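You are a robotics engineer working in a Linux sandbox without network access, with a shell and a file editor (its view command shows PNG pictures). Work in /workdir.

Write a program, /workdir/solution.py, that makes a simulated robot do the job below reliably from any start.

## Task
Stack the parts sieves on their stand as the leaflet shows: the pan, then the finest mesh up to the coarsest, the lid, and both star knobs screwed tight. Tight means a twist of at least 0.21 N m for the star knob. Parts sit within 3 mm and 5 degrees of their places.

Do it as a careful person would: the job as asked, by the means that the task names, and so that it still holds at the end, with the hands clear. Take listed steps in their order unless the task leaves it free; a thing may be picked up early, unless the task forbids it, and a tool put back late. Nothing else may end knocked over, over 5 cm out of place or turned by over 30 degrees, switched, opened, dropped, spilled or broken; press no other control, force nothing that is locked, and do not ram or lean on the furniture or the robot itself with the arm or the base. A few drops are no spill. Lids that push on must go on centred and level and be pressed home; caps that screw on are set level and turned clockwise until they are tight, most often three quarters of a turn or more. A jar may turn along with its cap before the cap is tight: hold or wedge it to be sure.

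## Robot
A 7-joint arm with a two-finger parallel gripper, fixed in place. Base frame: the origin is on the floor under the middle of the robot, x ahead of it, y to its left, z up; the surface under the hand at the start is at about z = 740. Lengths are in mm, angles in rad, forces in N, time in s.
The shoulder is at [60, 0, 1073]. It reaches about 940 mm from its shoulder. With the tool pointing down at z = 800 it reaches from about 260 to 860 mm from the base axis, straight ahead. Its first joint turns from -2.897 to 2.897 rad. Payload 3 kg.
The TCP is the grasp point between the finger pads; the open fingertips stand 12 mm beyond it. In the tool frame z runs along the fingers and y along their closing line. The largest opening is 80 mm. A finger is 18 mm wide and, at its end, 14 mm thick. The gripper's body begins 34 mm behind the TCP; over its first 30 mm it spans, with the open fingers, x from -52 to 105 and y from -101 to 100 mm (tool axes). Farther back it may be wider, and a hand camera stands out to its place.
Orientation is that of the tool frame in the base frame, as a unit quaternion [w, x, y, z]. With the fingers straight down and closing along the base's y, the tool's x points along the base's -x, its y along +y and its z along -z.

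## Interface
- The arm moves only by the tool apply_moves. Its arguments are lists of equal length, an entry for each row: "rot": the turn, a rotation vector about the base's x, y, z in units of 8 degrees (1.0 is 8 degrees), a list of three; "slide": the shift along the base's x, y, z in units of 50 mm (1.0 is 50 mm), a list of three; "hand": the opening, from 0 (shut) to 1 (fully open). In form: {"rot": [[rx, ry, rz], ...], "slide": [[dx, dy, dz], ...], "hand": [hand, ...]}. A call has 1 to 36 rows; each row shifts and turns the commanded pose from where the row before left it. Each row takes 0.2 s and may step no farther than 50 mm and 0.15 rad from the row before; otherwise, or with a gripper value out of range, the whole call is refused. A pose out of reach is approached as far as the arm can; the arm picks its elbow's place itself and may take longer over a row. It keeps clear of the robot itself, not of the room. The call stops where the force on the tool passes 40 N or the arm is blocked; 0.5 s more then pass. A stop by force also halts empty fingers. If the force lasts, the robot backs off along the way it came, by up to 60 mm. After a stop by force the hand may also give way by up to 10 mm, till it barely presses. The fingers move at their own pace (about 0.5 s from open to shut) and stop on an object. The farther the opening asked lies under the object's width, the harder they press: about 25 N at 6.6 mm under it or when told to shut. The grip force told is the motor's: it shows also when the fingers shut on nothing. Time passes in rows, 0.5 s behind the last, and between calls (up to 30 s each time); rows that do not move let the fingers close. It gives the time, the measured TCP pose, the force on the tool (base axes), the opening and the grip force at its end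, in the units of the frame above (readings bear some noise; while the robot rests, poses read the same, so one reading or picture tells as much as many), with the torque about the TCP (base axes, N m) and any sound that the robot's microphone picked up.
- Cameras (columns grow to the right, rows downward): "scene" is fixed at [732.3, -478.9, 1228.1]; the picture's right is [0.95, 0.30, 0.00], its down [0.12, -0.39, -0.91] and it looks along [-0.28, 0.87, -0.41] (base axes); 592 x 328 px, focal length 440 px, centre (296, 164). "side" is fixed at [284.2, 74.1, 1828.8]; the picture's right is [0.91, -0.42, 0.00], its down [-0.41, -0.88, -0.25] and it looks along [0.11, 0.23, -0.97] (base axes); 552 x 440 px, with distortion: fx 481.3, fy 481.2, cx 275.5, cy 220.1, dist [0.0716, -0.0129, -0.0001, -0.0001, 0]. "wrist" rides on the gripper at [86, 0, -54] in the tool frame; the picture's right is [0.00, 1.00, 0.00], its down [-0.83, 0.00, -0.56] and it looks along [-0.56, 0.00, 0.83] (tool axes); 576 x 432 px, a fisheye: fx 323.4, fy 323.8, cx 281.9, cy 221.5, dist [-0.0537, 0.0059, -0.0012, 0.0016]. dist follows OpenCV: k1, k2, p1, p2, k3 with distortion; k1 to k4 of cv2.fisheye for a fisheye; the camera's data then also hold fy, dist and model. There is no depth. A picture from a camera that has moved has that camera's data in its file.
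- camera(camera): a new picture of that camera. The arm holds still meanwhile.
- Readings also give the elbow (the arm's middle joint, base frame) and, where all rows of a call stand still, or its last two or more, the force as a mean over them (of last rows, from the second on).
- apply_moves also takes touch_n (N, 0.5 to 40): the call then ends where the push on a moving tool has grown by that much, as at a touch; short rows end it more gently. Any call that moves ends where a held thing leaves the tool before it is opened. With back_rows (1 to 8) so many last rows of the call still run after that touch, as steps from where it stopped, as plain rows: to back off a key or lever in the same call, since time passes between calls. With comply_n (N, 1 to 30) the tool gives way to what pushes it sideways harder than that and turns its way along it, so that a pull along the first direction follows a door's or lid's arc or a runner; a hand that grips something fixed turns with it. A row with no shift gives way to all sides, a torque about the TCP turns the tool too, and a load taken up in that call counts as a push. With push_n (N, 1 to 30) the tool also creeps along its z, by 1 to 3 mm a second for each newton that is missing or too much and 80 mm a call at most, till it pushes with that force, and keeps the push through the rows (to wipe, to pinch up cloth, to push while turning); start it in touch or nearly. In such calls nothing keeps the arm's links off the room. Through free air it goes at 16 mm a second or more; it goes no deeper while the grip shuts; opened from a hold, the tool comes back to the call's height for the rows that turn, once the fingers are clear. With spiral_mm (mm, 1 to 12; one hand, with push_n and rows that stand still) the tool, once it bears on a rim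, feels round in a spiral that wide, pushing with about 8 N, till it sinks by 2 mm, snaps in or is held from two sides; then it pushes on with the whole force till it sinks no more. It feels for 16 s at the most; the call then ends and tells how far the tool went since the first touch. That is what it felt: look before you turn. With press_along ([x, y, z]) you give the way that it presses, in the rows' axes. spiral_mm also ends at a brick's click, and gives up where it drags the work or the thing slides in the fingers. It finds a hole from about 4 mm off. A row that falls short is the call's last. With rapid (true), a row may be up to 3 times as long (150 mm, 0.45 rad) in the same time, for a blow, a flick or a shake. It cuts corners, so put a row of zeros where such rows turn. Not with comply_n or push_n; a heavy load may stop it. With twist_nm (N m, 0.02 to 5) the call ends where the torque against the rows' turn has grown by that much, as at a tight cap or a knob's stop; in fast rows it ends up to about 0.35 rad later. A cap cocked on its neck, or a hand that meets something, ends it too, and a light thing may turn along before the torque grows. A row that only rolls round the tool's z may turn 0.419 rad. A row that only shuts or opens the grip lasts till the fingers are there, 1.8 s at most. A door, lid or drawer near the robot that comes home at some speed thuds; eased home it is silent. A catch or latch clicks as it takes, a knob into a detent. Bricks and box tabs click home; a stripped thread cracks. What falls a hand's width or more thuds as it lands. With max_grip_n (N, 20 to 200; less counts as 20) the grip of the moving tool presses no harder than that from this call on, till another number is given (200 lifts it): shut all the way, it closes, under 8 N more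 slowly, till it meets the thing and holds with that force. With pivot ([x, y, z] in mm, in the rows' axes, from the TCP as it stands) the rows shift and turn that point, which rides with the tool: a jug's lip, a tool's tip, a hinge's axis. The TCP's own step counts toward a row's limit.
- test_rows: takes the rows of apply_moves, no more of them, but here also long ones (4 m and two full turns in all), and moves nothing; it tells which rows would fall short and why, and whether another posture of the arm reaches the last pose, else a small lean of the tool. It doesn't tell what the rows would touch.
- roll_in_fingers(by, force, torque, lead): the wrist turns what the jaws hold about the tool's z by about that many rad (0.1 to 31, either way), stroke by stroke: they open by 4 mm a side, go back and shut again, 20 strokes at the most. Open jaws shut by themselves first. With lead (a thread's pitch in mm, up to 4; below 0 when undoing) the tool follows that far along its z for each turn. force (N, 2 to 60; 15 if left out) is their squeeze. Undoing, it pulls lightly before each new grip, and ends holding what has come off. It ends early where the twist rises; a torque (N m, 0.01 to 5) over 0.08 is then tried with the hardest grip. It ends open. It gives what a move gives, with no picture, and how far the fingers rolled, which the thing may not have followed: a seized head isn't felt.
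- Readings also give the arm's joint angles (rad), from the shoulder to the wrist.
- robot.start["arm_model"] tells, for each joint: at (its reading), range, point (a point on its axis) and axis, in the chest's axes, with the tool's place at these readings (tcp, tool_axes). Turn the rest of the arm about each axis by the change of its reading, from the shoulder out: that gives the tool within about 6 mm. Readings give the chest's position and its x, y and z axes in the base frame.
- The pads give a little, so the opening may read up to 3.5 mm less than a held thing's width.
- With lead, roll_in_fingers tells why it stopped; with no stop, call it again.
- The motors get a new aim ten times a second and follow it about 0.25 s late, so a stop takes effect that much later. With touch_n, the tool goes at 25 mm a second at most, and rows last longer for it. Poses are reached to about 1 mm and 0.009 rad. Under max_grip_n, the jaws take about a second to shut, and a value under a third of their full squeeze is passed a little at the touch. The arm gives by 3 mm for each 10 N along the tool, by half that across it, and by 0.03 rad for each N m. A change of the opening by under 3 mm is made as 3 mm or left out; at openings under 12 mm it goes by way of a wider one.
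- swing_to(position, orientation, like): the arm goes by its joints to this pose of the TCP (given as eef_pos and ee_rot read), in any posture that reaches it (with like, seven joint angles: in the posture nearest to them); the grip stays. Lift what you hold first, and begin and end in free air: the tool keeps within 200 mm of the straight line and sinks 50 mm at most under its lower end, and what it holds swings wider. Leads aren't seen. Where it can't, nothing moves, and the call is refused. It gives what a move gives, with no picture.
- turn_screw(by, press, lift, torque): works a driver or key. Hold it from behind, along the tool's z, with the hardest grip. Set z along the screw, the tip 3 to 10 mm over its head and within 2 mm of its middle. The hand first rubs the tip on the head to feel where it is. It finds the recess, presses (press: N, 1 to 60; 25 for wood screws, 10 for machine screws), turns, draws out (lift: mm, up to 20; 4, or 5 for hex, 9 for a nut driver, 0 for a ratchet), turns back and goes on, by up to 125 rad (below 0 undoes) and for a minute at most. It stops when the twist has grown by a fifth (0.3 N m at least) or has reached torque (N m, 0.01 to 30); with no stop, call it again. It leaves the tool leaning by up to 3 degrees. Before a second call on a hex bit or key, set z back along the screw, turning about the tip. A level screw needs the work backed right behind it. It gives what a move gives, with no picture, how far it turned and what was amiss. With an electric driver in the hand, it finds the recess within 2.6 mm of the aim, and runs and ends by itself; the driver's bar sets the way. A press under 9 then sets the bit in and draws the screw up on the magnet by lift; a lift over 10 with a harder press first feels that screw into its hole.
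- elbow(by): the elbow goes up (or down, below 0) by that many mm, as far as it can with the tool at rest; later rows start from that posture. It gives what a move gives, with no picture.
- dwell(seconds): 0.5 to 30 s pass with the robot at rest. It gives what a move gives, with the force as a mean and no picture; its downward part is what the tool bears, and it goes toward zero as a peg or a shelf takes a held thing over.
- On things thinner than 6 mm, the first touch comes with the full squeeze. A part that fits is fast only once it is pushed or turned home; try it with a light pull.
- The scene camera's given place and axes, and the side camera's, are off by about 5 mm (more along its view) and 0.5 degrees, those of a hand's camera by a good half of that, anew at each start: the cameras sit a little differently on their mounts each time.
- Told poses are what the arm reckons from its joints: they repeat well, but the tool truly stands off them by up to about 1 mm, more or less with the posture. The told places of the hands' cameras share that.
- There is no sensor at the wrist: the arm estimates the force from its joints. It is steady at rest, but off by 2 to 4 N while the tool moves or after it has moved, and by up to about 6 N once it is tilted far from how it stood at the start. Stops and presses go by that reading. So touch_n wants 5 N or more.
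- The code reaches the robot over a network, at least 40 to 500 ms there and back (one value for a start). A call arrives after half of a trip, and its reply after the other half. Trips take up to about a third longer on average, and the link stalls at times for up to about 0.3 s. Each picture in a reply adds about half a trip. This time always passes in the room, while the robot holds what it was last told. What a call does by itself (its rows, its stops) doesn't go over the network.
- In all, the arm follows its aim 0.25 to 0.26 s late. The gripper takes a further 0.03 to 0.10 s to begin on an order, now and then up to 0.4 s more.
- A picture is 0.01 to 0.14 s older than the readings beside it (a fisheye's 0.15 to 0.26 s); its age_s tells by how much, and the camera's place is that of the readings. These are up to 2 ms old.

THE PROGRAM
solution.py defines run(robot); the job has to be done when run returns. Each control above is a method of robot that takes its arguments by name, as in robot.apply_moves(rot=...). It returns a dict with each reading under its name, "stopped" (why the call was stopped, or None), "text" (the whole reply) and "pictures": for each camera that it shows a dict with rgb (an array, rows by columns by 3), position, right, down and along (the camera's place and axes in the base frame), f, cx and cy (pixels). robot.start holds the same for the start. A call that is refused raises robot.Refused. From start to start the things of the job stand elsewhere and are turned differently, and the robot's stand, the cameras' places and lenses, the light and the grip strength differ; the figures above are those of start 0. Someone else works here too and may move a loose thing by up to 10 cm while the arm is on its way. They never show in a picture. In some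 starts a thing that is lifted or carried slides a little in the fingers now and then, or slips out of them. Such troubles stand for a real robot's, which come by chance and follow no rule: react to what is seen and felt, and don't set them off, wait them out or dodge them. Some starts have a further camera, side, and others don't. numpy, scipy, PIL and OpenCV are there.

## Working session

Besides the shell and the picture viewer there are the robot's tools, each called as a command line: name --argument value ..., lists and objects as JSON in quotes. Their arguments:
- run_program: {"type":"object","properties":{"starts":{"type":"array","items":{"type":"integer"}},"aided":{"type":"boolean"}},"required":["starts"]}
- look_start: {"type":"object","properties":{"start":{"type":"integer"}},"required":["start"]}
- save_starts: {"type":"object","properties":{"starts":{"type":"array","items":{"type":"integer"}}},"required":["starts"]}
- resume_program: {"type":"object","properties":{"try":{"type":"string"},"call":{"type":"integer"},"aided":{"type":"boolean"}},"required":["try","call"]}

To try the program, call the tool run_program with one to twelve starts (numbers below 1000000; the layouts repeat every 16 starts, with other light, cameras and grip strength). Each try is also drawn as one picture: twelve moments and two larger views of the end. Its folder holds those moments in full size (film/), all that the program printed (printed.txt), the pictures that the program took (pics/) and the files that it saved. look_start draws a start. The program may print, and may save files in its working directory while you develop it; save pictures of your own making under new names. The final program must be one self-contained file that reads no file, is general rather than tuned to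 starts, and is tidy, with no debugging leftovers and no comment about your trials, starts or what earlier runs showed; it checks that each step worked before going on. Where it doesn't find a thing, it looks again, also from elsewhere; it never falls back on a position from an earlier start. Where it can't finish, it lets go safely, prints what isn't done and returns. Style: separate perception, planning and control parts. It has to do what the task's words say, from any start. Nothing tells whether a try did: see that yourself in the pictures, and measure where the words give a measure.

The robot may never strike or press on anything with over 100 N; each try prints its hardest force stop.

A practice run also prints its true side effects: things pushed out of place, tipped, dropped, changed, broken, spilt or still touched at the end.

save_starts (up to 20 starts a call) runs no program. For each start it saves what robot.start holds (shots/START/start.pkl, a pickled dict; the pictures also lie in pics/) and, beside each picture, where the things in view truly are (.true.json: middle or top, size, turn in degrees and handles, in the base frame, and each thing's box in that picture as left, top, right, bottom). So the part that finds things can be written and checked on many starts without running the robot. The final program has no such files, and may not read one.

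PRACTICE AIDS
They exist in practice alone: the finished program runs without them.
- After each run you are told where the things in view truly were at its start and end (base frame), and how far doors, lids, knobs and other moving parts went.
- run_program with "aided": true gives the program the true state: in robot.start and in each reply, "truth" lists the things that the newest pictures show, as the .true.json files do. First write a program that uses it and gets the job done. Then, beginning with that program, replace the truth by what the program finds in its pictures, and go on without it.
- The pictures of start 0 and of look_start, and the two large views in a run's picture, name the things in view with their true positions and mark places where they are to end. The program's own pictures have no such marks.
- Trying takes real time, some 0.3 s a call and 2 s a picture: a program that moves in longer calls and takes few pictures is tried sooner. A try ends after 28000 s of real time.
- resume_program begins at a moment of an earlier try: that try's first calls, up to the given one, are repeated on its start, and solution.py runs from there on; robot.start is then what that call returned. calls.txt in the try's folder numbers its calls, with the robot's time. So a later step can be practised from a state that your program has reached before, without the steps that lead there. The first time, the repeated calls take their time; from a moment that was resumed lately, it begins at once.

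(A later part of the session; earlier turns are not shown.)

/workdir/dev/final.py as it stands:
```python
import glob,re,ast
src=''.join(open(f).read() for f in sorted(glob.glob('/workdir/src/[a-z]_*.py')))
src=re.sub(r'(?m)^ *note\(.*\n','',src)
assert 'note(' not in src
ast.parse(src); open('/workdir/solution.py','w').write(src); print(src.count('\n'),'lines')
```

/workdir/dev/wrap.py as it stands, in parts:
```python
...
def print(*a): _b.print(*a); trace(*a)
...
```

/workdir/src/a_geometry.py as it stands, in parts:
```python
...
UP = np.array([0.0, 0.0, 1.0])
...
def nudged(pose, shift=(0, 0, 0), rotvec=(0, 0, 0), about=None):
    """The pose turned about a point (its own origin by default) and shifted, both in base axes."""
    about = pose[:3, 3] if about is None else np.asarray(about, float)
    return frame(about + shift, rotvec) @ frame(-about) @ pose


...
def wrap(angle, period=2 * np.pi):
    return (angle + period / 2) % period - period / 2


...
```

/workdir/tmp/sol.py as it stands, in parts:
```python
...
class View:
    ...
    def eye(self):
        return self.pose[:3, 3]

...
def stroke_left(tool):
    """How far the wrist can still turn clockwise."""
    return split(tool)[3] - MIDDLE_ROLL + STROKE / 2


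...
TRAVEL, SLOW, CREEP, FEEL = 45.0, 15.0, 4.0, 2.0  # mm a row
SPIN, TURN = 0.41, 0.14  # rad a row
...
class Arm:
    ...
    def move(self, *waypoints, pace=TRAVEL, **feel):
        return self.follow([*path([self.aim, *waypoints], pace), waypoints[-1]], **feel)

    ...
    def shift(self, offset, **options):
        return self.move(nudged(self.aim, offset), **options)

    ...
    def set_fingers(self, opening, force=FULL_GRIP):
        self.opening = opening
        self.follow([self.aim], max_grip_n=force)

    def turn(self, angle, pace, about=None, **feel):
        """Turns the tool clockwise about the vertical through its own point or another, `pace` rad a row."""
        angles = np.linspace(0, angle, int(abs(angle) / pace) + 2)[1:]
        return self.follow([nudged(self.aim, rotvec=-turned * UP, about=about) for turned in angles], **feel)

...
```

run_program --starts '[7002,7008,7018,7024,7009,7016,7019,7022,7012,7013,7017,7023]'

```text
start 7002: the program ran to its end; ended at 854 s after 566 calls; force stops 0; side effects: none; picture: runs/038_start7002/film.png
truly, at the start (base frame, mm): grey catch pan middle [551.0, 41.0, 759.0], turned 36.0 degrees; yellow fine sieve middle [119.0, 507.0, 759.0], turned 11.0 degrees; green medium sieve middle [775.0, 48.0, 759.0], turned -49.0 degrees; red coarse sieve middle [268.0, 340.0, 759.0], turned 27.0 degrees; blue sieve lid middle [424.0, 610.0, 761.0], turned -165.0 degrees; star knob middle [556.0, 304.0, 749.0], turned -39.0 degrees; star knob middle [642.0, -51.0, 749.0], turned 180.0 degrees; sieve stand middle [470.0, 230.0, 825.0], turned -45.0 degrees; leaflet middle [731.0, 419.0, 873.0], turned -35.0 degrees
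truly, at the end (base frame, mm): grey catch pan middle [468.0, 232.0, 773.0], turned 151.0 degrees; yellow fine sieve middle [468.0, 231.0, 805.0], turned -4.0 degrees; green medium sieve middle [468.0, 232.0, 837.0], turned 25.0 degrees; red coarse sieve middle [468.0, 231.0, 869.0], turned 92.0 degrees; blue sieve lid middle [468.0, 231.0, 903.0], turned 134.0 degrees; star knob middle [415.0, 287.0, 910.0], turned 47.0 degrees; star knob middle [522.0, 177.0, 910.0], turned -124.0 degrees; sieve stand middle [468.0, 232.0, 825.0], turned -46.0 degrees; leaflet middle [731.0, 419.0, 873.0], turned -35.0 degrees
Setback: stopped in row 4: the held thing left the tool; the commanded pose is now the measured one.
Setback: stopped in row 5: the held thing left the tool; the commanded pose is now the measured one.
Setback: stopped in row 11: the held thing left the tool; the commanded pose is now the measured one.
Setback: the second knob has to be taken another way.
While letting go: stopped in row 11: the held thing left the tool; the commanded pose is now the measured one.
Setback: stopped in row 3: the held thing left the tool; the commanded pose is now the measured one.
Setback: the second knob has to be taken another way.
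Setback: the second knob has to be taken another way.
Done. The knobs took 0.30 and 0.27 N m.

start 7008: the program ran to its end; ended at 583 s after 383 calls; force stops 0; side effects: none; picture: runs/038_start7008/film.png
truly, at the start (base frame, mm): grey catch pan middle [504.0, 171.0, 759.0], turned -83.0 degrees; yellow fine sieve middle [102.0, 611.0, 759.0], turned -41.0 degrees; green medium sieve middle [688.0, 231.0, 759.0], turned 24.0 degrees; red coarse sieve middle [228.0, 487.0, 759.0], turned 122.0 degrees; blue sieve lid middle [283.0, 665.0, 761.0], turned -53.0 degrees; star knob middle [453.0, 554.0, 749.0], turned 59.0 degrees; star knob middle [671.0, 97.0, 749.0], turned 30.0 degrees; sieve stand middle [435.0, 407.0, 825.0], turned -45.0 degrees
truly, at the end (base frame, mm): grey catch pan middle [435.0, 407.0, 773.0], turned -38.0 degrees; yellow fine sieve middle [434.0, 407.0, 805.0], turned -56.0 degrees; green medium sieve middle [434.0, 407.0, 837.0], turned 68.0 degrees; red coarse sieve middle [434.0, 408.0, 869.0], turned 127.0 degrees; blue sieve lid middle [435.0, 407.0, 903.0], turned -46.0 degrees; star knob middle [382.0, 462.0, 910.0], turned 91.0 degrees; star knob middle [489.0, 351.0, 910.0], turned 110.0 degrees; sieve stand middle [435.0, 407.0, 825.0], turned -46.0 degrees; leaflet middle [703.0, 588.0, 873.0], turned -30.0 degrees
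Setback: the first knob has to be taken another way.
Done. The knobs took 0.31 and 0.37 N m.

start 7018: the program ran to its end; ended at 641 s after 393 calls; force stops 0; side effects: none; picture: runs/038_start7018/film.png
truly, at the start (base frame, mm): grey catch pan middle [551.0, 41.0, 759.0], turned 36.0 degrees; yellow fine sieve middle [119.0, 507.0, 759.0], turned 11.0 degrees; green medium sieve middle [775.0, 48.0, 759.0], turned -49.0 degrees; red coarse sieve middle [268.0, 340.0, 759.0], turned 27.0 degrees; blue sieve lid middle [424.0, 610.0, 761.0], turned -165.0 degrees; star knob middle [556.0, 304.0, 749.0], turned -39.0 degrees; star knob middle [642.0, -51.0, 749.0], turned 180.0 degrees; sieve stand middle [470.0, 230.0, 825.0], turned -45.0 degrees; leaflet middle [731.0, 419.0, 873.0], turned -35.0 degrees
truly, at the end (base frame, mm): grey catch pan middle [469.0, 230.0, 773.0], turned 111.0 degrees; yellow fine sieve middle [469.0, 230.0, 805.0], turned -5.0 degrees; green medium sieve middle [469.0, 229.0, 837.0], turned 26.0 degrees; red coarse sieve middle [470.0, 229.0, 869.0], turned 94.0 degrees; blue sieve lid middle [469.0, 229.0, 903.0], turned 135.0 degrees; star knob middle [414.0, 284.0, 910.0], turned 20.0 degrees; star knob middle [524.0, 176.0, 910.0], turned -172.0 degrees; sieve stand middle [469.0, 230.0, 825.0], turned -45.0 degrees; leaflet middle [731.0, 419.0, 873.0], turned -35.0 degrees
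Setback: the second knob has to be taken another way.
Done. The knobs took 0.32 and 0.31 N m.

start 7024: the program ran to its end; ended at 656 s after 384 calls; force stops 0; side effects: none; picture: runs/038_start7024/film.png
truly, at the start (base frame, mm): grey catch pan middle [504.0, 171.0, 759.0], turned -83.0 degrees; yellow fine sieve middle [103.0, 611.0, 759.0], turned -41.0 degrees; green medium sieve middle [688.0, 231.0, 759.0], turned 24.0 degrees; red coarse sieve middle [228.0, 487.0, 759.0], turned 122.0 degrees; blue sieve lid middle [284.0, 665.0, 761.0], turned -53.0 degrees; star knob middle [453.0, 554.0, 749.0], turned 59.0 degrees; star knob middle [671.0, 96.0, 749.0], turned 30.0 degrees; sieve stand middle [435.0, 407.0, 825.0], turned -45.0 degrees; leaflet middle [703.0, 588.0, 873.0], turned -30.0 degrees
truly, at the end (base frame, mm): grey catch pan middle [434.0, 406.0, 773.0], turned -38.0 degrees; yellow fine sieve middle [434.0, 406.0, 805.0], turned -55.0 degrees; green medium sieve middle [435.0, 406.0, 837.0], turned 67.0 degrees; red coarse sieve middle [434.0, 406.0, 869.0], turned 126.0 degrees; blue sieve lid middle [434.0, 407.0, 903.0], turned -45.0 degrees; star knob middle [380.0, 461.0, 910.0], turned 32.0 degrees; star knob middle [489.0, 352.0, 910.0], turned 118.0 degrees; sieve stand middle [435.0, 406.0, 825.0], turned -45.0 degrees; leaflet middle [703.0, 588.0, 873.0], turned -30.0 degrees
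Setback: the first knob has to be taken another way.
Done. The knobs took 0.28 and 0.31 N m.

start 7009: the program ran to its end; ended at 532 s after 366 calls; force stops 0; side effects: none; picture: runs/038_start7009/film.png
truly, at the start (base frame, mm): grey catch pan middle [699.0, 253.0, 759.0], turned 146.0 degrees; yellow fine sieve middle [81.0, 692.0, 759.0], turned -40.0 degrees; green medium sieve middle [584.0, 140.0, 759.0], turned -167.0 degrees; red coarse sieve middle [236.0, 489.0, 759.0], turned 29.0 degrees; blue sieve lid middle [330.0, 660.0, 761.0], turned -43.0 degrees; star knob middle [615.0, 373.0, 749.0], turned -15.0 degrees; star knob middle [546.0, 444.0, 749.0], turned 165.0 degrees; sieve stand middle [435.0, 407.0, 825.0], turned -45.0 degrees
truly, at the end (base frame, mm): grey catch pan middle [434.0, 408.0, 773.0], turned -169.0 degrees; yellow fine sieve middle [435.0, 408.0, 805.0], turned -56.0 degrees; green medium sieve middle [435.0, 408.0, 837.0], turned -102.0 degrees; red coarse sieve middle [435.0, 407.0, 869.0], turned 32.0 degrees; blue sieve lid middle [434.0, 407.0, 903.0], turned -46.0 degrees; star knob middle [489.0, 352.0, 910.0], turned 12.0 degrees; star knob middle [380.0, 462.0, 910.0], turned 74.0 degrees; sieve stand middle [434.0, 407.0, 825.0], turned -45.0 degrees; leaflet middle [719.0, 534.0, 873.0], turned -52.0 degrees
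Done. The knobs took 0.38 and 0.28 N m.

start 7016: the program ran to its end; ended at 513 s after 356 calls; force stops 0; side effects: none; picture: runs/038_start7016/film.png
truly, at the start (base frame, mm): grey catch pan middle [359.0, 232.0, 759.0], turned 15.0 degrees; yellow fine sieve middle [-106.0, 692.0, 759.0], turned 178.0 degrees; green medium sieve middle [577.0, 85.0, 759.0], turned 106.0 degrees; red coarse sieve middle [31.0, 569.0, 759.0], turned -57.0 degrees; blue sieve lid middle [130.0, 794.0, 761.0], turned 70.0 degrees; star knob middle [413.0, 441.0, 749.0], turned -147.0 degrees; star knob middle [491.0, 370.0, 749.0], turned 77.0 degrees; sieve stand middle [258.0, 442.0, 825.0], turned -45.0 degrees
truly, at the end (base frame, mm): grey catch pan middle [257.0, 442.0, 773.0], turned 141.0 degrees; yellow fine sieve middle [257.0, 442.0, 805.0], turned 153.0 degrees; green medium sieve middle [257.0, 442.0, 837.0], turned 170.0 degrees; red coarse sieve middle [257.0, 442.0, 869.0], turned -69.0 degrees; blue sieve lid middle [257.0, 442.0, 903.0], turned 135.0 degrees; star knob middle [202.0, 496.0, 910.0], turned -30.0 degrees; star knob middle [311.0, 387.0, 910.0], turned 84.0 degrees; sieve stand middle [257.0, 441.0, 825.0], turned -45.0 degrees; leaflet middle [486.0, 614.0, 873.0], turned -49.0 degrees
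Done. The knobs took 0.43 and 0.33 N m.

start 7019: the program ran to its end; ended at 745 s after 376 calls; force stops 0; side effects: none; picture: runs/038_start7019/film.png
truly, at the start (base frame, mm): grey catch pan middle [517.0, 240.0, 759.0], turned -38.0 degrees; yellow fine sieve middle [33.0, 660.0, 759.0], turned 132.0 degrees; green medium sieve middle [681.0, 134.0, 759.0], turned -178.0 degrees; red coarse sieve middle [196.0, 530.0, 759.0], turned 24.0 degrees; blue sieve lid middle [288.0, 669.0, 761.0], turned -52.0 degrees; star knob middle [664.0, 294.0, 749.0], turned -156.0 degrees; star knob middle [568.0, 424.0, 749.0], turned -148.0 degrees; sieve stand middle [399.0, 442.0, 825.0], turned -45.0 degrees; leaflet middle [629.0, 631.0, 873.0], turned -55.0 degrees
truly, at the end (base frame, mm): grey catch pan middle [399.0, 442.0, 773.0], turned 7.0 degrees; yellow fine sieve middle [399.0, 443.0, 805.0], turned 117.0 degrees; green medium sieve middle [399.0, 443.0, 837.0], turned -115.0 degrees; red coarse sieve middle [399.0, 443.0, 869.0], turned 28.0 degrees; blue sieve lid middle [400.0, 443.0, 903.0], turned -45.0 degrees; star knob middle [454.0, 388.0, 910.0], turned -156.0 degrees; star knob middle [345.0, 497.0, 910.0], turned -29.0 degrees; sieve stand middle [399.0, 442.0, 825.0], turned -45.0 degrees; leaflet middle [629.0, 631.0, 873.0], turned -55.0 degrees
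Setback: the fingers missed the lid.
Done. The knobs took 0.29 and 0.34 N m.

start 7022: the program ran to its end; ended at 537 s after 366 calls; force stops 0; side effects: none; picture: runs/038_start7022/film.png
truly, at the start (base frame, mm): grey catch pan middle [485.0, 238.0, 759.0], turned 27.0 degrees; yellow fine sieve middle [53.0, 791.0, 759.0], turned -11.0 degrees; green medium sieve middle [723.0, 195.0, 759.0], turned 51.0 degrees; red coarse sieve middle [143.0, 633.0, 759.0], turned -87.0 degrees; blue sieve lid middle [297.0, 731.0, 761.0], turned -32.0 degrees; star knob middle [667.0, 458.0, 749.0], turned 41.0 degrees; star knob middle [572.0, 398.0, 749.0], turned -12.0 degrees
truly, at the end (base frame, mm): grey catch pan middle [434.0, 477.0, 773.0], turned 72.0 degrees; yellow fine sieve middle [434.0, 477.0, 805.0], turned -36.0 degrees; green medium sieve middle [434.0, 477.0, 837.0], turned 116.0 degrees; red coarse sieve middle [434.0, 477.0, 869.0], turned -104.0 degrees; blue sieve lid middle [434.0, 478.0, 903.0], turned -45.0 degrees; star knob middle [489.0, 422.0, 910.0], turned 84.0 degrees; star knob middle [381.0, 532.0, 910.0], turned -42.0 degrees; sieve stand middle [435.0, 477.0, 825.0], turned -45.0 degrees; leaflet middle [599.0, 718.0, 873.0], turned -45.0 degrees
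Done. The knobs took 0.43 and 0.38 N m.

start 7012: the program ran to its end; ended at 549 s after 383 calls; force stops 0; side effects: none; picture: runs/038_start7012/film.png
truly, at the start (base frame, mm): grey catch pan middle [537.0, 157.0, 759.0], turned -75.0 degrees; yellow fine sieve middle [86.0, 590.0, 759.0], turned 161.0 degrees; green medium sieve middle [795.0, 147.0, 759.0], turned 139.0 degrees; red coarse sieve middle [216.0, 490.0, 759.0], turned -32.0 degrees; blue sieve lid middle [355.0, 710.0, 761.0], turned -108.0 degrees; star knob middle [698.0, 308.0, 749.0], turned 159.0 degrees; star knob middle [612.0, 296.0, 749.0], turned -96.0 degrees; sieve stand middle [470.0, 371.0, 825.0], turned -45.0 degrees; leaflet middle [678.0, 569.0, 873.0], turned -45.0 degrees
truly, at the end (base frame, mm): grey catch pan middle [469.0, 369.0, 773.0], turned -10.0 degrees; yellow fine sieve middle [468.0, 369.0, 805.0], turned 146.0 degrees; green medium sieve middle [469.0, 369.0, 837.0], turned -155.0 degrees; red coarse sieve middle [469.0, 370.0, 869.0], turned -26.0 degrees; blue sieve lid middle [469.0, 371.0, 903.0], turned 135.0 degrees; star knob middle [524.0, 315.0, 910.0], turned 127.0 degrees; star knob middle [415.0, 425.0, 910.0], turned 3.0 degrees; sieve stand middle [469.0, 370.0, 825.0], turned -45.0 degrees; leaflet middle [678.0, 569.0, 873.0], turned -45.0 degrees
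Setback: the fingers missed the pan.
Done. The knobs took 0.37 and 0.27 N m.

start 7013: the program ran to its end; ended at 551 s after 354 calls; force stops 0; side effects: none; picture: runs/038_start7013/film.png
truly, at the start (base frame, mm): grey catch pan middle [865.0, 70.0, 759.0], turned 79.0 degrees; yellow fine sieve middle [163.0, 545.0, 759.0], turned -52.0 degrees; green medium sieve middle [705.0, -40.0, 759.0], turned 107.0 degrees; red coarse sieve middle [366.0, 262.0, 759.0], turned -50.0 degrees; blue sieve lid middle [411.0, 583.0, 761.0], turned -45.0 degrees; star knob middle [679.0, 178.0, 749.0], turned 8.0 degrees; star knob middle [532.0, 124.0, 749.0], turned 169.0 degrees; sieve stand middle [505.0, 336.0, 825.0], turned -45.0 degrees
truly, at the end (base frame, mm): grey catch pan middle [506.0, 336.0, 773.0], turned 124.0 degrees; yellow fine sieve middle [506.0, 336.0, 805.0], turned -68.0 degrees; green medium sieve middle [507.0, 335.0, 837.0], turned -178.0 degrees; red coarse sieve middle [507.0, 335.0, 869.0], turned 14.0 degrees; blue sieve lid middle [507.0, 336.0, 903.0], turned -46.0 degrees; star knob middle [560.0, 281.0, 910.0], turned 11.0 degrees; star knob middle [452.0, 391.0, 910.0], turned -117.0 degrees; sieve stand middle [506.0, 336.0, 825.0], turned -46.0 degrees; leaflet middle [769.0, 424.0, 873.0], turned -44.0 degrees
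Done. The knobs took 0.41 and 0.31 N m.

start 7017: the program ran to its end; ended at 549 s after 356 calls; force stops 0; side effects: none; picture: runs/038_start7017/film.png
truly, at the start (base frame, mm): grey catch pan middle [625.0, 210.0, 759.0], turned -52.0 degrees; yellow fine sieve middle [201.0, 660.0, 759.0], turned 156.0 degrees; green medium sieve middle [779.0, 128.0, 759.0], turned -65.0 degrees; red coarse sieve middle [347.0, 510.0, 759.0], turned 40.0 degrees; blue sieve lid middle [396.0, 816.0, 761.0], turned 148.0 degrees; star knob middle [741.0, 407.0, 749.0], turned 155.0 degrees; star knob middle [494.0, 276.0, 749.0], turned 145.0 degrees; sieve stand middle [541.0, 442.0, 825.0], turned -45.0 degrees
truly, at the end (base frame, mm): grey catch pan middle [541.0, 442.0, 773.0], turned -7.0 degrees; yellow fine sieve middle [541.0, 441.0, 805.0], turned 161.0 degrees; green medium sieve middle [541.0, 441.0, 837.0], turned -1.0 degrees; red coarse sieve middle [540.0, 441.0, 869.0], turned 56.0 degrees; blue sieve lid middle [540.0, 441.0, 903.0], turned 136.0 degrees; star knob middle [595.0, 388.0, 910.0], turned 127.0 degrees; star knob middle [485.0, 496.0, 910.0], turned 176.0 degrees; sieve stand middle [540.0, 442.0, 825.0], turned -44.0 degrees; leaflet middle [799.0, 622.0, 873.0], turned -51.0 degrees
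Done. The knobs took 0.40 and 0.38 N m.

start 7023: the program ran to its end; ended at 637 s after 387 calls; force stops 0; side effects: none; picture: runs/038_start7023/film.png
truly, at the start (base frame, mm): grey catch pan middle [590.0, 321.0, 759.0], turned 87.0 degrees; yellow fine sieve middle [54.0, 758.0, 759.0], turned 40.0 degrees; green medium sieve middle [672.0, 112.0, 759.0], turned 68.0 degrees; red coarse sieve middle [165.0, 544.0, 759.0], turned -30.0 degrees; blue sieve lid middle [310.0, 670.0, 761.0], turned -158.0 degrees; star knob middle [698.0, 367.0, 749.0], turned 137.0 degrees; star knob middle [825.0, 207.0, 749.0], turned 12.0 degrees
truly, at the end (base frame, mm): grey catch pan middle [435.0, 478.0, 773.0], turned 131.0 degrees; yellow fine sieve middle [435.0, 478.0, 805.0], turned 23.0 degrees; green medium sieve middle [434.0, 478.0, 837.0], turned 132.0 degrees; red coarse sieve middle [435.0, 478.0, 869.0], turned -45.0 degrees; blue sieve lid middle [435.0, 478.0, 903.0], turned 134.0 degrees; star knob middle [381.0, 533.0, 910.0], turned -155.0 degrees; star knob middle [489.0, 423.0, 910.0], turned 81.0 degrees; sieve stand middle [435.0, 478.0, 825.0], turned -45.0 degrees; leaflet middle [601.0, 723.0, 873.0], turned -39.0 degrees
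Setback: stopped in row 5: the held thing left the tool; the commanded pose is now the measured one.
Done. The knobs took 0.27 and 0.31 N m.
```

```bash
cd /workdir; cat tmp/tw.py; sh dev/mk
```

```text
import sys,re
for f in sys.argv[1:]:
    print('==',f); L=open(f+'/trace.txt').read().split('\n'); row=[]
    on=False
    for i,l in enumerate(L):
        if 'screwed' in l: on=True
        if not on: continue
        if ' twist ' in l:
            g=re.search(r'gap ([\d.]+)/',L[i-1]); row.append('%s/%s'%(l.split()[-1].replace('0.','.'),g.group(1)[1:]))
        elif ' pic ' in l:
            if row: print('   ',' '.join(row)); row=[]
            print(re.findall(r"'star knob', (\[.*?\]), [\d.]+, ([-\d.]+)",l))
```

run_program --starts '[7002,7023,114,5007]' --aided true

```text
start 7002: the program ran to its end; ended at 549 s after 388 calls; force stops 0; side effects: none; picture: runs/039_start7002/film.png
truly, at the start (base frame, mm): grey catch pan middle [551.0, 41.0, 759.0], turned 36.0 degrees; yellow fine sieve middle [119.0, 507.0, 759.0], turned 11.0 degrees; green medium sieve middle [775.0, 48.0, 759.0], turned -49.0 degrees; red coarse sieve middle [268.0, 340.0, 759.0], turned 27.0 degrees; blue sieve lid middle [424.0, 610.0, 761.0], turned -165.0 degrees; star knob middle [556.0, 304.0, 749.0], turned -39.0 degrees; star knob middle [642.0, -51.0, 749.0], turned 180.0 degrees; sieve stand middle [470.0, 230.0, 825.0], turned -45.0 degrees; leaflet middle [731.0, 419.0, 873.0], turned -35.0 degrees
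truly, at the end (base frame, mm): grey catch pan middle [469.0, 230.0, 773.0], turned 101.0 degrees; yellow fine sieve middle [469.0, 230.0, 805.0], turned -4.0 degrees; green medium sieve middle [470.0, 230.0, 837.0], turned 25.0 degrees; red coarse sieve middle [470.0, 230.0, 869.0], turned 92.0 degrees; blue sieve lid middle [470.0, 231.0, 903.0], turned 135.0 degrees; star knob middle [416.0, 285.0, 910.0], turned 8.0 degrees; star knob middle [524.0, 176.0, 910.0], turned -171.0 degrees; sieve stand middle [470.0, 230.0, 825.0], turned -45.0 degrees; leaflet middle [731.0, 419.0, 873.0], turned -35.0 degrees
Setback: the second knob has to be taken another way.
Done. The knobs took 0.35 and 0.31 N m.

start 7023: the program ran to its end; ended at 573 s after 352 calls; force stops 0; side effects: none; picture: runs/039_start7023/film.png
truly, at the start (base frame, mm): grey catch pan middle [590.0, 321.0, 759.0], turned 87.0 degrees; yellow fine sieve middle [54.0, 758.0, 759.0], turned 40.0 degrees; green medium sieve middle [672.0, 112.0, 759.0], turned 68.0 degrees; red coarse sieve middle [165.0, 544.0, 759.0], turned -30.0 degrees; blue sieve lid middle [310.0, 670.0, 761.0], turned -158.0 degrees; star knob middle [698.0, 367.0, 749.0], turned 137.0 degrees; star knob middle [825.0, 207.0, 749.0], turned 12.0 degrees
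truly, at the end (base frame, mm): grey catch pan middle [434.0, 477.0, 773.0], turned 132.0 degrees; yellow fine sieve middle [434.0, 477.0, 805.0], turned 24.0 degrees; green medium sieve middle [434.0, 477.0, 837.0], turned 133.0 degrees; red coarse sieve middle [434.0, 476.0, 869.0], turned -45.0 degrees; blue sieve lid middle [434.0, 476.0, 903.0], turned 135.0 degrees; star knob middle [379.0, 531.0, 910.0], turned -152.0 degrees; star knob middle [489.0, 423.0, 910.0], turned 85.0 degrees; sieve stand middle [434.0, 477.0, 825.0], turned -45.0 degrees; leaflet middle [601.0, 723.0, 873.0], turned -39.0 degrees
Done. The knobs took 0.31 and 0.29 N m.

start 114: the program ran to its end; ended at 532 s after 373 calls; force stops 0; side effects: none; picture: runs/039_start114/film.png
truly, at the start (base frame, mm): grey catch pan middle [586.0, 81.0, 759.0], turned 138.0 degrees; yellow fine sieve middle [152.0, 616.0, 759.0], turned 10.0 degrees; green medium sieve middle [755.0, 22.0, 759.0], turned -94.0 degrees; red coarse sieve middle [281.0, 436.0, 759.0], turned 30.0 degrees; blue sieve lid middle [407.0, 620.0, 761.0], turned -32.0 degrees; star knob middle [643.0, 177.0, 749.0], turned 30.0 degrees; star knob middle [418.0, 226.0, 749.0], turned -59.0 degrees
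truly, at the end (base frame, mm): grey catch pan middle [505.0, 335.0, 773.0], turned -157.0 degrees; yellow fine sieve middle [506.0, 335.0, 805.0], turned -4.0 degrees; green medium sieve middle [506.0, 334.0, 837.0], turned -20.0 degrees; red coarse sieve middle [506.0, 335.0, 869.0], turned 34.0 degrees; blue sieve lid middle [505.0, 335.0, 903.0], turned -45.0 degrees; star knob middle [559.0, 282.0, 910.0], turned 66.0 degrees; star knob middle [449.0, 390.0, 910.0], turned 14.0 degrees; sieve stand middle [504.0, 336.0, 825.0], turned -44.0 degrees; leaflet middle [808.0, 445.0, 873.0], turned -64.0 degrees
Done. The knobs took 0.28 and 0.31 N m.

start 5007: the program ran to its end; ended at 542 s after 361 calls; force stops 0; side effects: none; picture: runs/039_start5007/film.png
truly, at the start (base frame, mm): grey catch pan middle [590.0, 321.0, 759.0], turned 87.0 degrees; yellow fine sieve middle [53.0, 758.0, 759.0], turned 40.0 degrees; green medium sieve middle [671.0, 113.0, 759.0], turned 68.0 degrees; red coarse sieve middle [165.0, 545.0, 759.0], turned -30.0 degrees; blue sieve lid middle [310.0, 670.0, 761.0], turned -158.0 degrees; star knob middle [698.0, 368.0, 749.0], turned 137.0 degrees; star knob middle [825.0, 207.0, 749.0], turned 12.0 degrees
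truly, at the end (base frame, mm): grey catch pan middle [434.0, 478.0, 773.0], turned 131.0 degrees; yellow fine sieve middle [434.0, 478.0, 805.0], turned 24.0 degrees; green medium sieve middle [434.0, 478.0, 837.0], turned 133.0 degrees; red coarse sieve middle [434.0, 479.0, 869.0], turned -45.0 degrees; blue sieve lid middle [434.0, 478.0, 903.0], turned 135.0 degrees; star knob middle [379.0, 532.0, 910.0], turned -166.0 degrees; star knob middle [488.0, 423.0, 910.0], turned 79.0 degrees; sieve stand middle [434.0, 478.0, 825.0], turned -45.0 degrees; leaflet middle [601.0, 724.0, 873.0], turned -39.0 degrees
Done. The knobs took 0.28 and 0.40 N m.
```

```bash
cd /workdir; cp tmp/final_3.py solution.py; python3 tmp/tw.py runs/039_start7023 runs/039_start114 runs/039_start5007 | cut -c1-620; for r in runs/039_*; do grep -m1 "gap 3\.[0-9]/" $r/trace.txt | grep -o "gap.*"; done
```

```text
== runs/039_start7023
[('[489.0, 423.0]', '-26.0')]
[('[489.0, 423.0]', '-92.0')]
    -.09/8.6 .19/8.6 .03/8.6 .04/8.6 .15/8.6 .14/8.6 -.02/8.6 .15/8.6 .02/8.6 .03/8.6 .03/8.6 .01/8.6 -.15/8.6 -.07/8.6 -.07/8.6 -.04/8.6 -.04/8.6 -.08/8.3 .02/7.8 .05/7.6 .12/7.6 .12/7.6 .27/7.8 .15/7.8 .23/7.8 .29/7.8 .35/8.1 .21/8.9 .17/8.9 .12/8.3 .35/7.8 .31/8.1 .07/8.9
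[('[379.0, 531.0]', '-5.0')]
    .01/8.6 -.07/8.3 .0/7.8 .06/7.6 .12/7.6 -.02/7.6 .04/7.6 .0/7.6 .11/7.8 -.03/7.6 .08/7.6 .0/7.6 .1/7.6 .02/7.6 .04/7.6 .12/7.6 .18/7.6 .35/7.6 .31/7.6 .31/7.6 .46/7.8 .23/8.6 .01/8.9 -.01/8.6 -.22/8.1 .14/7.8 .13/8.6
[('[489.0, 423.0]', '85.0')]
    -.17/7.8 .38/8.1 .02/8.6 -.07/8.9 -.15/8.6 -.29/7.8 .31/8.1 .07/8.9
[('[379.0, 531.0]', '-148.0')]
    .29/8.9 .23/8.6 -.02/8.1 .36/7.8 .14/8.6 .06/8.9 -.21/8.6 -.16/8.1 .21/7.8 .13/8.3 .14/8.9
[]
[]
== runs/039_start114
[('[560.0, 282.0]', '-44.0')]
[('[560.0, 282.0]', '-106.0')]
    .09/8.7 .0/8.7 .05/8.7 .03/8.7 -.04/8.7 .07/8.7 .0/8.7 .05/8.7 -.02/8.7 -.08/8.7 .06/8.7 .0/8.7 -.08/8.7 -.07/8.7 .04/8.7 .08/8.7 .06/8.7 .05/8.7 .05/8.7 .15/8.7 .07/8.4 .11/7.7 .32/7.7 .21/7.7 .28/7.7 .24/7.7 .31/7.7 .17/8.5 .16/8.9 .17/8.7 .02/8.1 .2/7.7 .14/8.5
[('[450.0, 390.0]', '175.0')]
    .09/7.7 .11/7.7 .02/7.7 .11/7.7 .09/7.7 .12/7.7 .12/7.7 .14/7.7 .04/7.7 .13/7.7 .15/7.7 .27/7.7 .21/7.7 .22/7.7 .08/7.7 .2/7.7 .16/7.7 .28/7.7 .34/7.7 .32/8.2 .15/8.7 .12/8.9 .0/8.5 .19/7.7 .29/7.7 .34/7.7 .35/8.3
[('[560.0, 282.0]', '66.0')]
    -.03/8.5 .24/7.7 .28/8.3 .15/8.8 .09/8.8 -.06/8.4 .1/7.7 .2/8.4 .03/8.8 -.06/8.8 -.07/8.3 .23/7.7 .04/8.5 .21/8.9 .09/8.7 -.01/8.2 .31/8.1
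[('[560.0, 282.0]', '66.0'), ('[450.0, 390.0]', '19.0')]
    .11/8.8 .09/8.8 .01/8.3 .11/7.7 .17/8.4 .11/8.8 .15/8.8 -.04/8.2 .31/7.7 .36/8.2 .12/8.7
[]
[]
== runs/039_start5007
[('[489.0, 424.0]', '-25.0')]
[('[489.0, 424.0]', '-90.0')]
    .18/8.9 -.04/8.9 -.09/8.9 -.05/8.9 -.19/8.9 .15/8.9 -.08/8.9 -.02/8.9 .13/8.9 .08/8.9 -.07/8.9 -.07/8.9 .03/8.9 .09/8.9 -.03/8.9 .11/8.9 .02/8.9 .11/8.9 .03/8.9 -.13/8.9 .13/8.5 .06/7.7 .04/7.7 .2/7.7 .19/7.7 .38/7.7 .64/7.7 .38/8.5 .11/8.9 .09/8.9 .06/8.5 .17/7.7 .5/8.5
[('[379.0, 532.0]', '-15.0')]
    .21/8.9 -.11/8.9 .1/8.9 .23/8.9 .07/8.9 .27/8.9 .18/8.9 .26/8.9 -.02/8.9 .29/8.9 .01/8.9 .32/8.9 .24/8.9 .12/8.9 .28/8.9 .09/8.5 .06/8.1 .21/7.7 .26/7.7 .35/7.7 .6/7.7 .39/7.7 .53/7.7 .35/8.5 .2/8.9 -.03/8.9 .04/8.1 .52/7.7 .23/8.5
[('[489.0, 424.0]', '80.0')]
    -.11/8.5 -.57/7.7 .14/8.1 .19/8.9 .17/8.9 -.18/8.5 .02/7.7 .22/8.1 -.08/8.9 .07/8.9 -.13/8.5 .08/7.7 .47/8.1 .05/8.9 .07/8.9 -.06/8.5 .28/7.7
[('[379.0, 532.0]', '-163.0')]
    .09/8.5 .4/7.7 .3/8.5 .14/8.9 .06/8.9 -.03/8.5 .13/7.7 .4/8.1 -.07/8.9
[]
[]
gap 3.9/37  
gap 3.5/41  
gap 3.9/24  
```

```bash
cd /workdir; grep -n "#344 " runs/036_start109/trace.txt | cut -c1-140; cat > dev/probe.py <<'E'


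def run(robot):
    arm = Arm.__new__(Arm); arm.robot, arm.reading = robot, robot.start; arm.aim, arm.opening, arm.idle_twists, arm.mount = arm.pose, 44, [0], np.eye(4)
    arm.turn(stroke_left(arm.aim) - radians(270) + wrap(radians(270) - stroke_left(arm.aim) - 0, 2 * np.pi) * 0, SPIN)
    arm.move(nudged(arm.aim, -70 * UP), pace=CREEP, touch_n=8)
    arm.set_fingers(0, 200)
    for i in range(30):
        arm.turn(0.13, TURN)
        r = robot.camera(camera='wrist') if i % 3 == 2 else {}
        print('%2d M %.2f gap %.1f/%.0f F %s' % (i, arm.reading['moment'][2], arm.gap, arm.reading['grasp_force'], arm.reading['ft_force']), [(t['name'][:9], t['yaw']) for t in r.get('truth', []) if t['name'][:4] in ('star', 'blue')])
    arm.set_fingers(44); arm.shift(70 * UP)
E
sh dev/mk dev/probe.py
```

```text
484: 644 #344 apply 6  -> t 522.0 [382.0, 462.1, 985.8] F [-0.1, 1.2, -1.1] M [-0.12, 0.04, 0.1] gap 44.5/0  
```

resume_program --try "036_start109" --call 344 --aided true

```text
start 109: the program ran to its end; ended at 561 s after 45 calls; force stops 0; side effects: none; picture: runs/040_start109/film.png
truly, at the start (base frame, mm): grey catch pan middle [597.0, 191.0, 759.0], turned -92.0 degrees; yellow fine sieve middle [124.0, 589.0, 759.0], turned -12.0 degrees; green medium sieve middle [769.0, 111.0, 759.0], turned -165.0 degrees; red coarse sieve middle [241.0, 494.0, 759.0], turned 43.0 degrees; blue sieve lid middle [355.0, 703.0, 761.0], turned -35.0 degrees; star knob middle [321.0, 298.0, 749.0], turned -10.0 degrees; star knob middle [670.0, 307.0, 749.0], turned 106.0 degrees; sieve stand middle [435.0, 407.0, 825.0], turned -45.0 degrees
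truly, at the end (base frame, mm): grey catch pan middle [436.0, 406.0, 773.0], turned -48.0 degrees; yellow fine sieve middle [435.0, 407.0, 805.0], turned -28.0 degrees; green medium sieve middle [436.0, 407.0, 837.0], turned -101.0 degrees; red coarse sieve middle [436.0, 407.0, 869.0], turned 48.0 degrees; blue sieve lid middle [436.0, 407.0, 903.0], turned -46.0 degrees; star knob middle [382.0, 461.0, 910.0], turned 38.0 degrees; star knob middle [490.0, 351.0, 910.0], turned 58.0 degrees; sieve stand middle [436.0, 406.0, 825.0], turned -46.0 degrees; leaflet middle [715.0, 552.0, 873.0], turned -41.0 degrees
 0 M 0.66 gap 28.5/45 F [0.3, -1.6, 1.5] []
 1 M 0.34 gap 28.5/45 F [-0.8, -3.0, 1.5] []
 2 M 0.35 gap 28.1/45 F [1.8, -0.8, 1.0] [('blue siev', -46.0), ('star knob', 47.0), ('star knob', 58.0)]
 3 M 0.66 gap 27.7/45 F [0.1, 0.4, 1.1] []
 4 M 0.78 gap 27.7/45 F [0.2, -1.7, -1.4] []
 5 M 0.86 gap 27.7/45 F [-1.2, -0.8, 1.9] [('blue siev', -46.0), ('star knob', 37.0), ('star knob', 58.0)]
 6 M 0.65 gap 28.5/45 F [0.5, 0.0, 3.0] []
 7 M 0.56 gap 28.5/45 F [1.0, 1.2, 0.0] []
 8 M 0.17 gap 28.1/45 F [-1.5, -0.8, 0.0] [('blue siev', -46.0), ('star knob', 38.0), ('star knob', 58.0)]
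 9 M 0.29 gap 27.7/44 F [-0.1, 2.1, -0.5] []
10 M 0.75 gap 28.1/46 F [-0.8, 1.0, 0.1] []
11 M 0.54 gap 28.5/44 F [-1.6, -1.9, 2.3] [('blue siev', -46.0), ('star knob', 38.0), ('star knob', 58.0)]
12 M 0.40 gap 28.5/45 F [2.1, 0.2, 0.1] []
13 M 0.26 gap 28.1/45 F [2.5, 2.2, -1.3] []
14 M 0.49 gap 27.7/44 F [-2.5, 2.0, 1.6] [('blue siev', -46.0), ('star knob', 38.0), ('star knob', 58.0)]
15 M 0.77 gap 28.1/45 F [1.4, -0.1, 3.1] []
16 M 0.43 gap 28.5/45 F [-0.3, -2.4, 1.0] []
17 M 0.56 gap 28.5/44 F [-3.8, -0.5, 2.1] [('blue siev', -46.0), ('star knob', 38.0), ('star knob', 58.0)]
18 M 0.21 gap 27.7/45 F [-2.5, -1.3, 0.6] []
19 M 0.65 gap 27.7/45 F [-0.7, -1.3, 0.4] []
20 M 0.80 gap 28.1/45 F [-0.8, -1.7, 0.5] [('blue siev', -46.0), ('star knob', 37.0), ('star knob', 58.0)]
21 M 0.55 gap 28.5/45 F [-1.4, -1.0, 2.0] []
22 M 0.55 gap 28.5/45 F [-1.0, 0.3, 0.8] []
23 M 0.09 gap 27.7/45 F [-0.7, -0.8, 0.1] [('blue siev', -46.0), ('star knob', 38.0), ('star knob', 58.0)]
24 M 0.75 gap 27.7/45 F [0.5, 1.0, -0.5] []
25 M 0.63 gap 28.1/45 F [-0.3, -2.0, 0.9] []
26 M 0.47 gap 28.5/45 F [1.0, -1.5, -0.4] [('blue siev', -46.0), ('star knob', 37.0), ('star knob', 58.0)]
27 M 0.43 gap 28.5/45 F [-1.6, -0.6, -0.8] []
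28 M 0.07 gap 27.7/45 F [0.3, 0.3, 0.8] []
29 M 0.93 gap 27.7/45 F [0.4, -3.6, 0.9] [('blue siev', -46.0), ('star knob', 37.0), ('star knob', 58.0)]
```

```bash
cd /workdir; sed -i 's/^CLUTCH_GRIP = 27.0  # N: .*/CLUTCH_GRIP = 32.0  # N: the fingers then slide round a knob at two to three times the twist asked for/' src/e_job.py; grep -n "^CLUTCH" src/e_job.py; python3 dev/final.py; cp solution.py tmp/final_4.py
```

```text
9:CLUTCH_GRIP = 32.0  # N: the fingers then slide round a knob at two to three times the twist asked for
1445 lines
```

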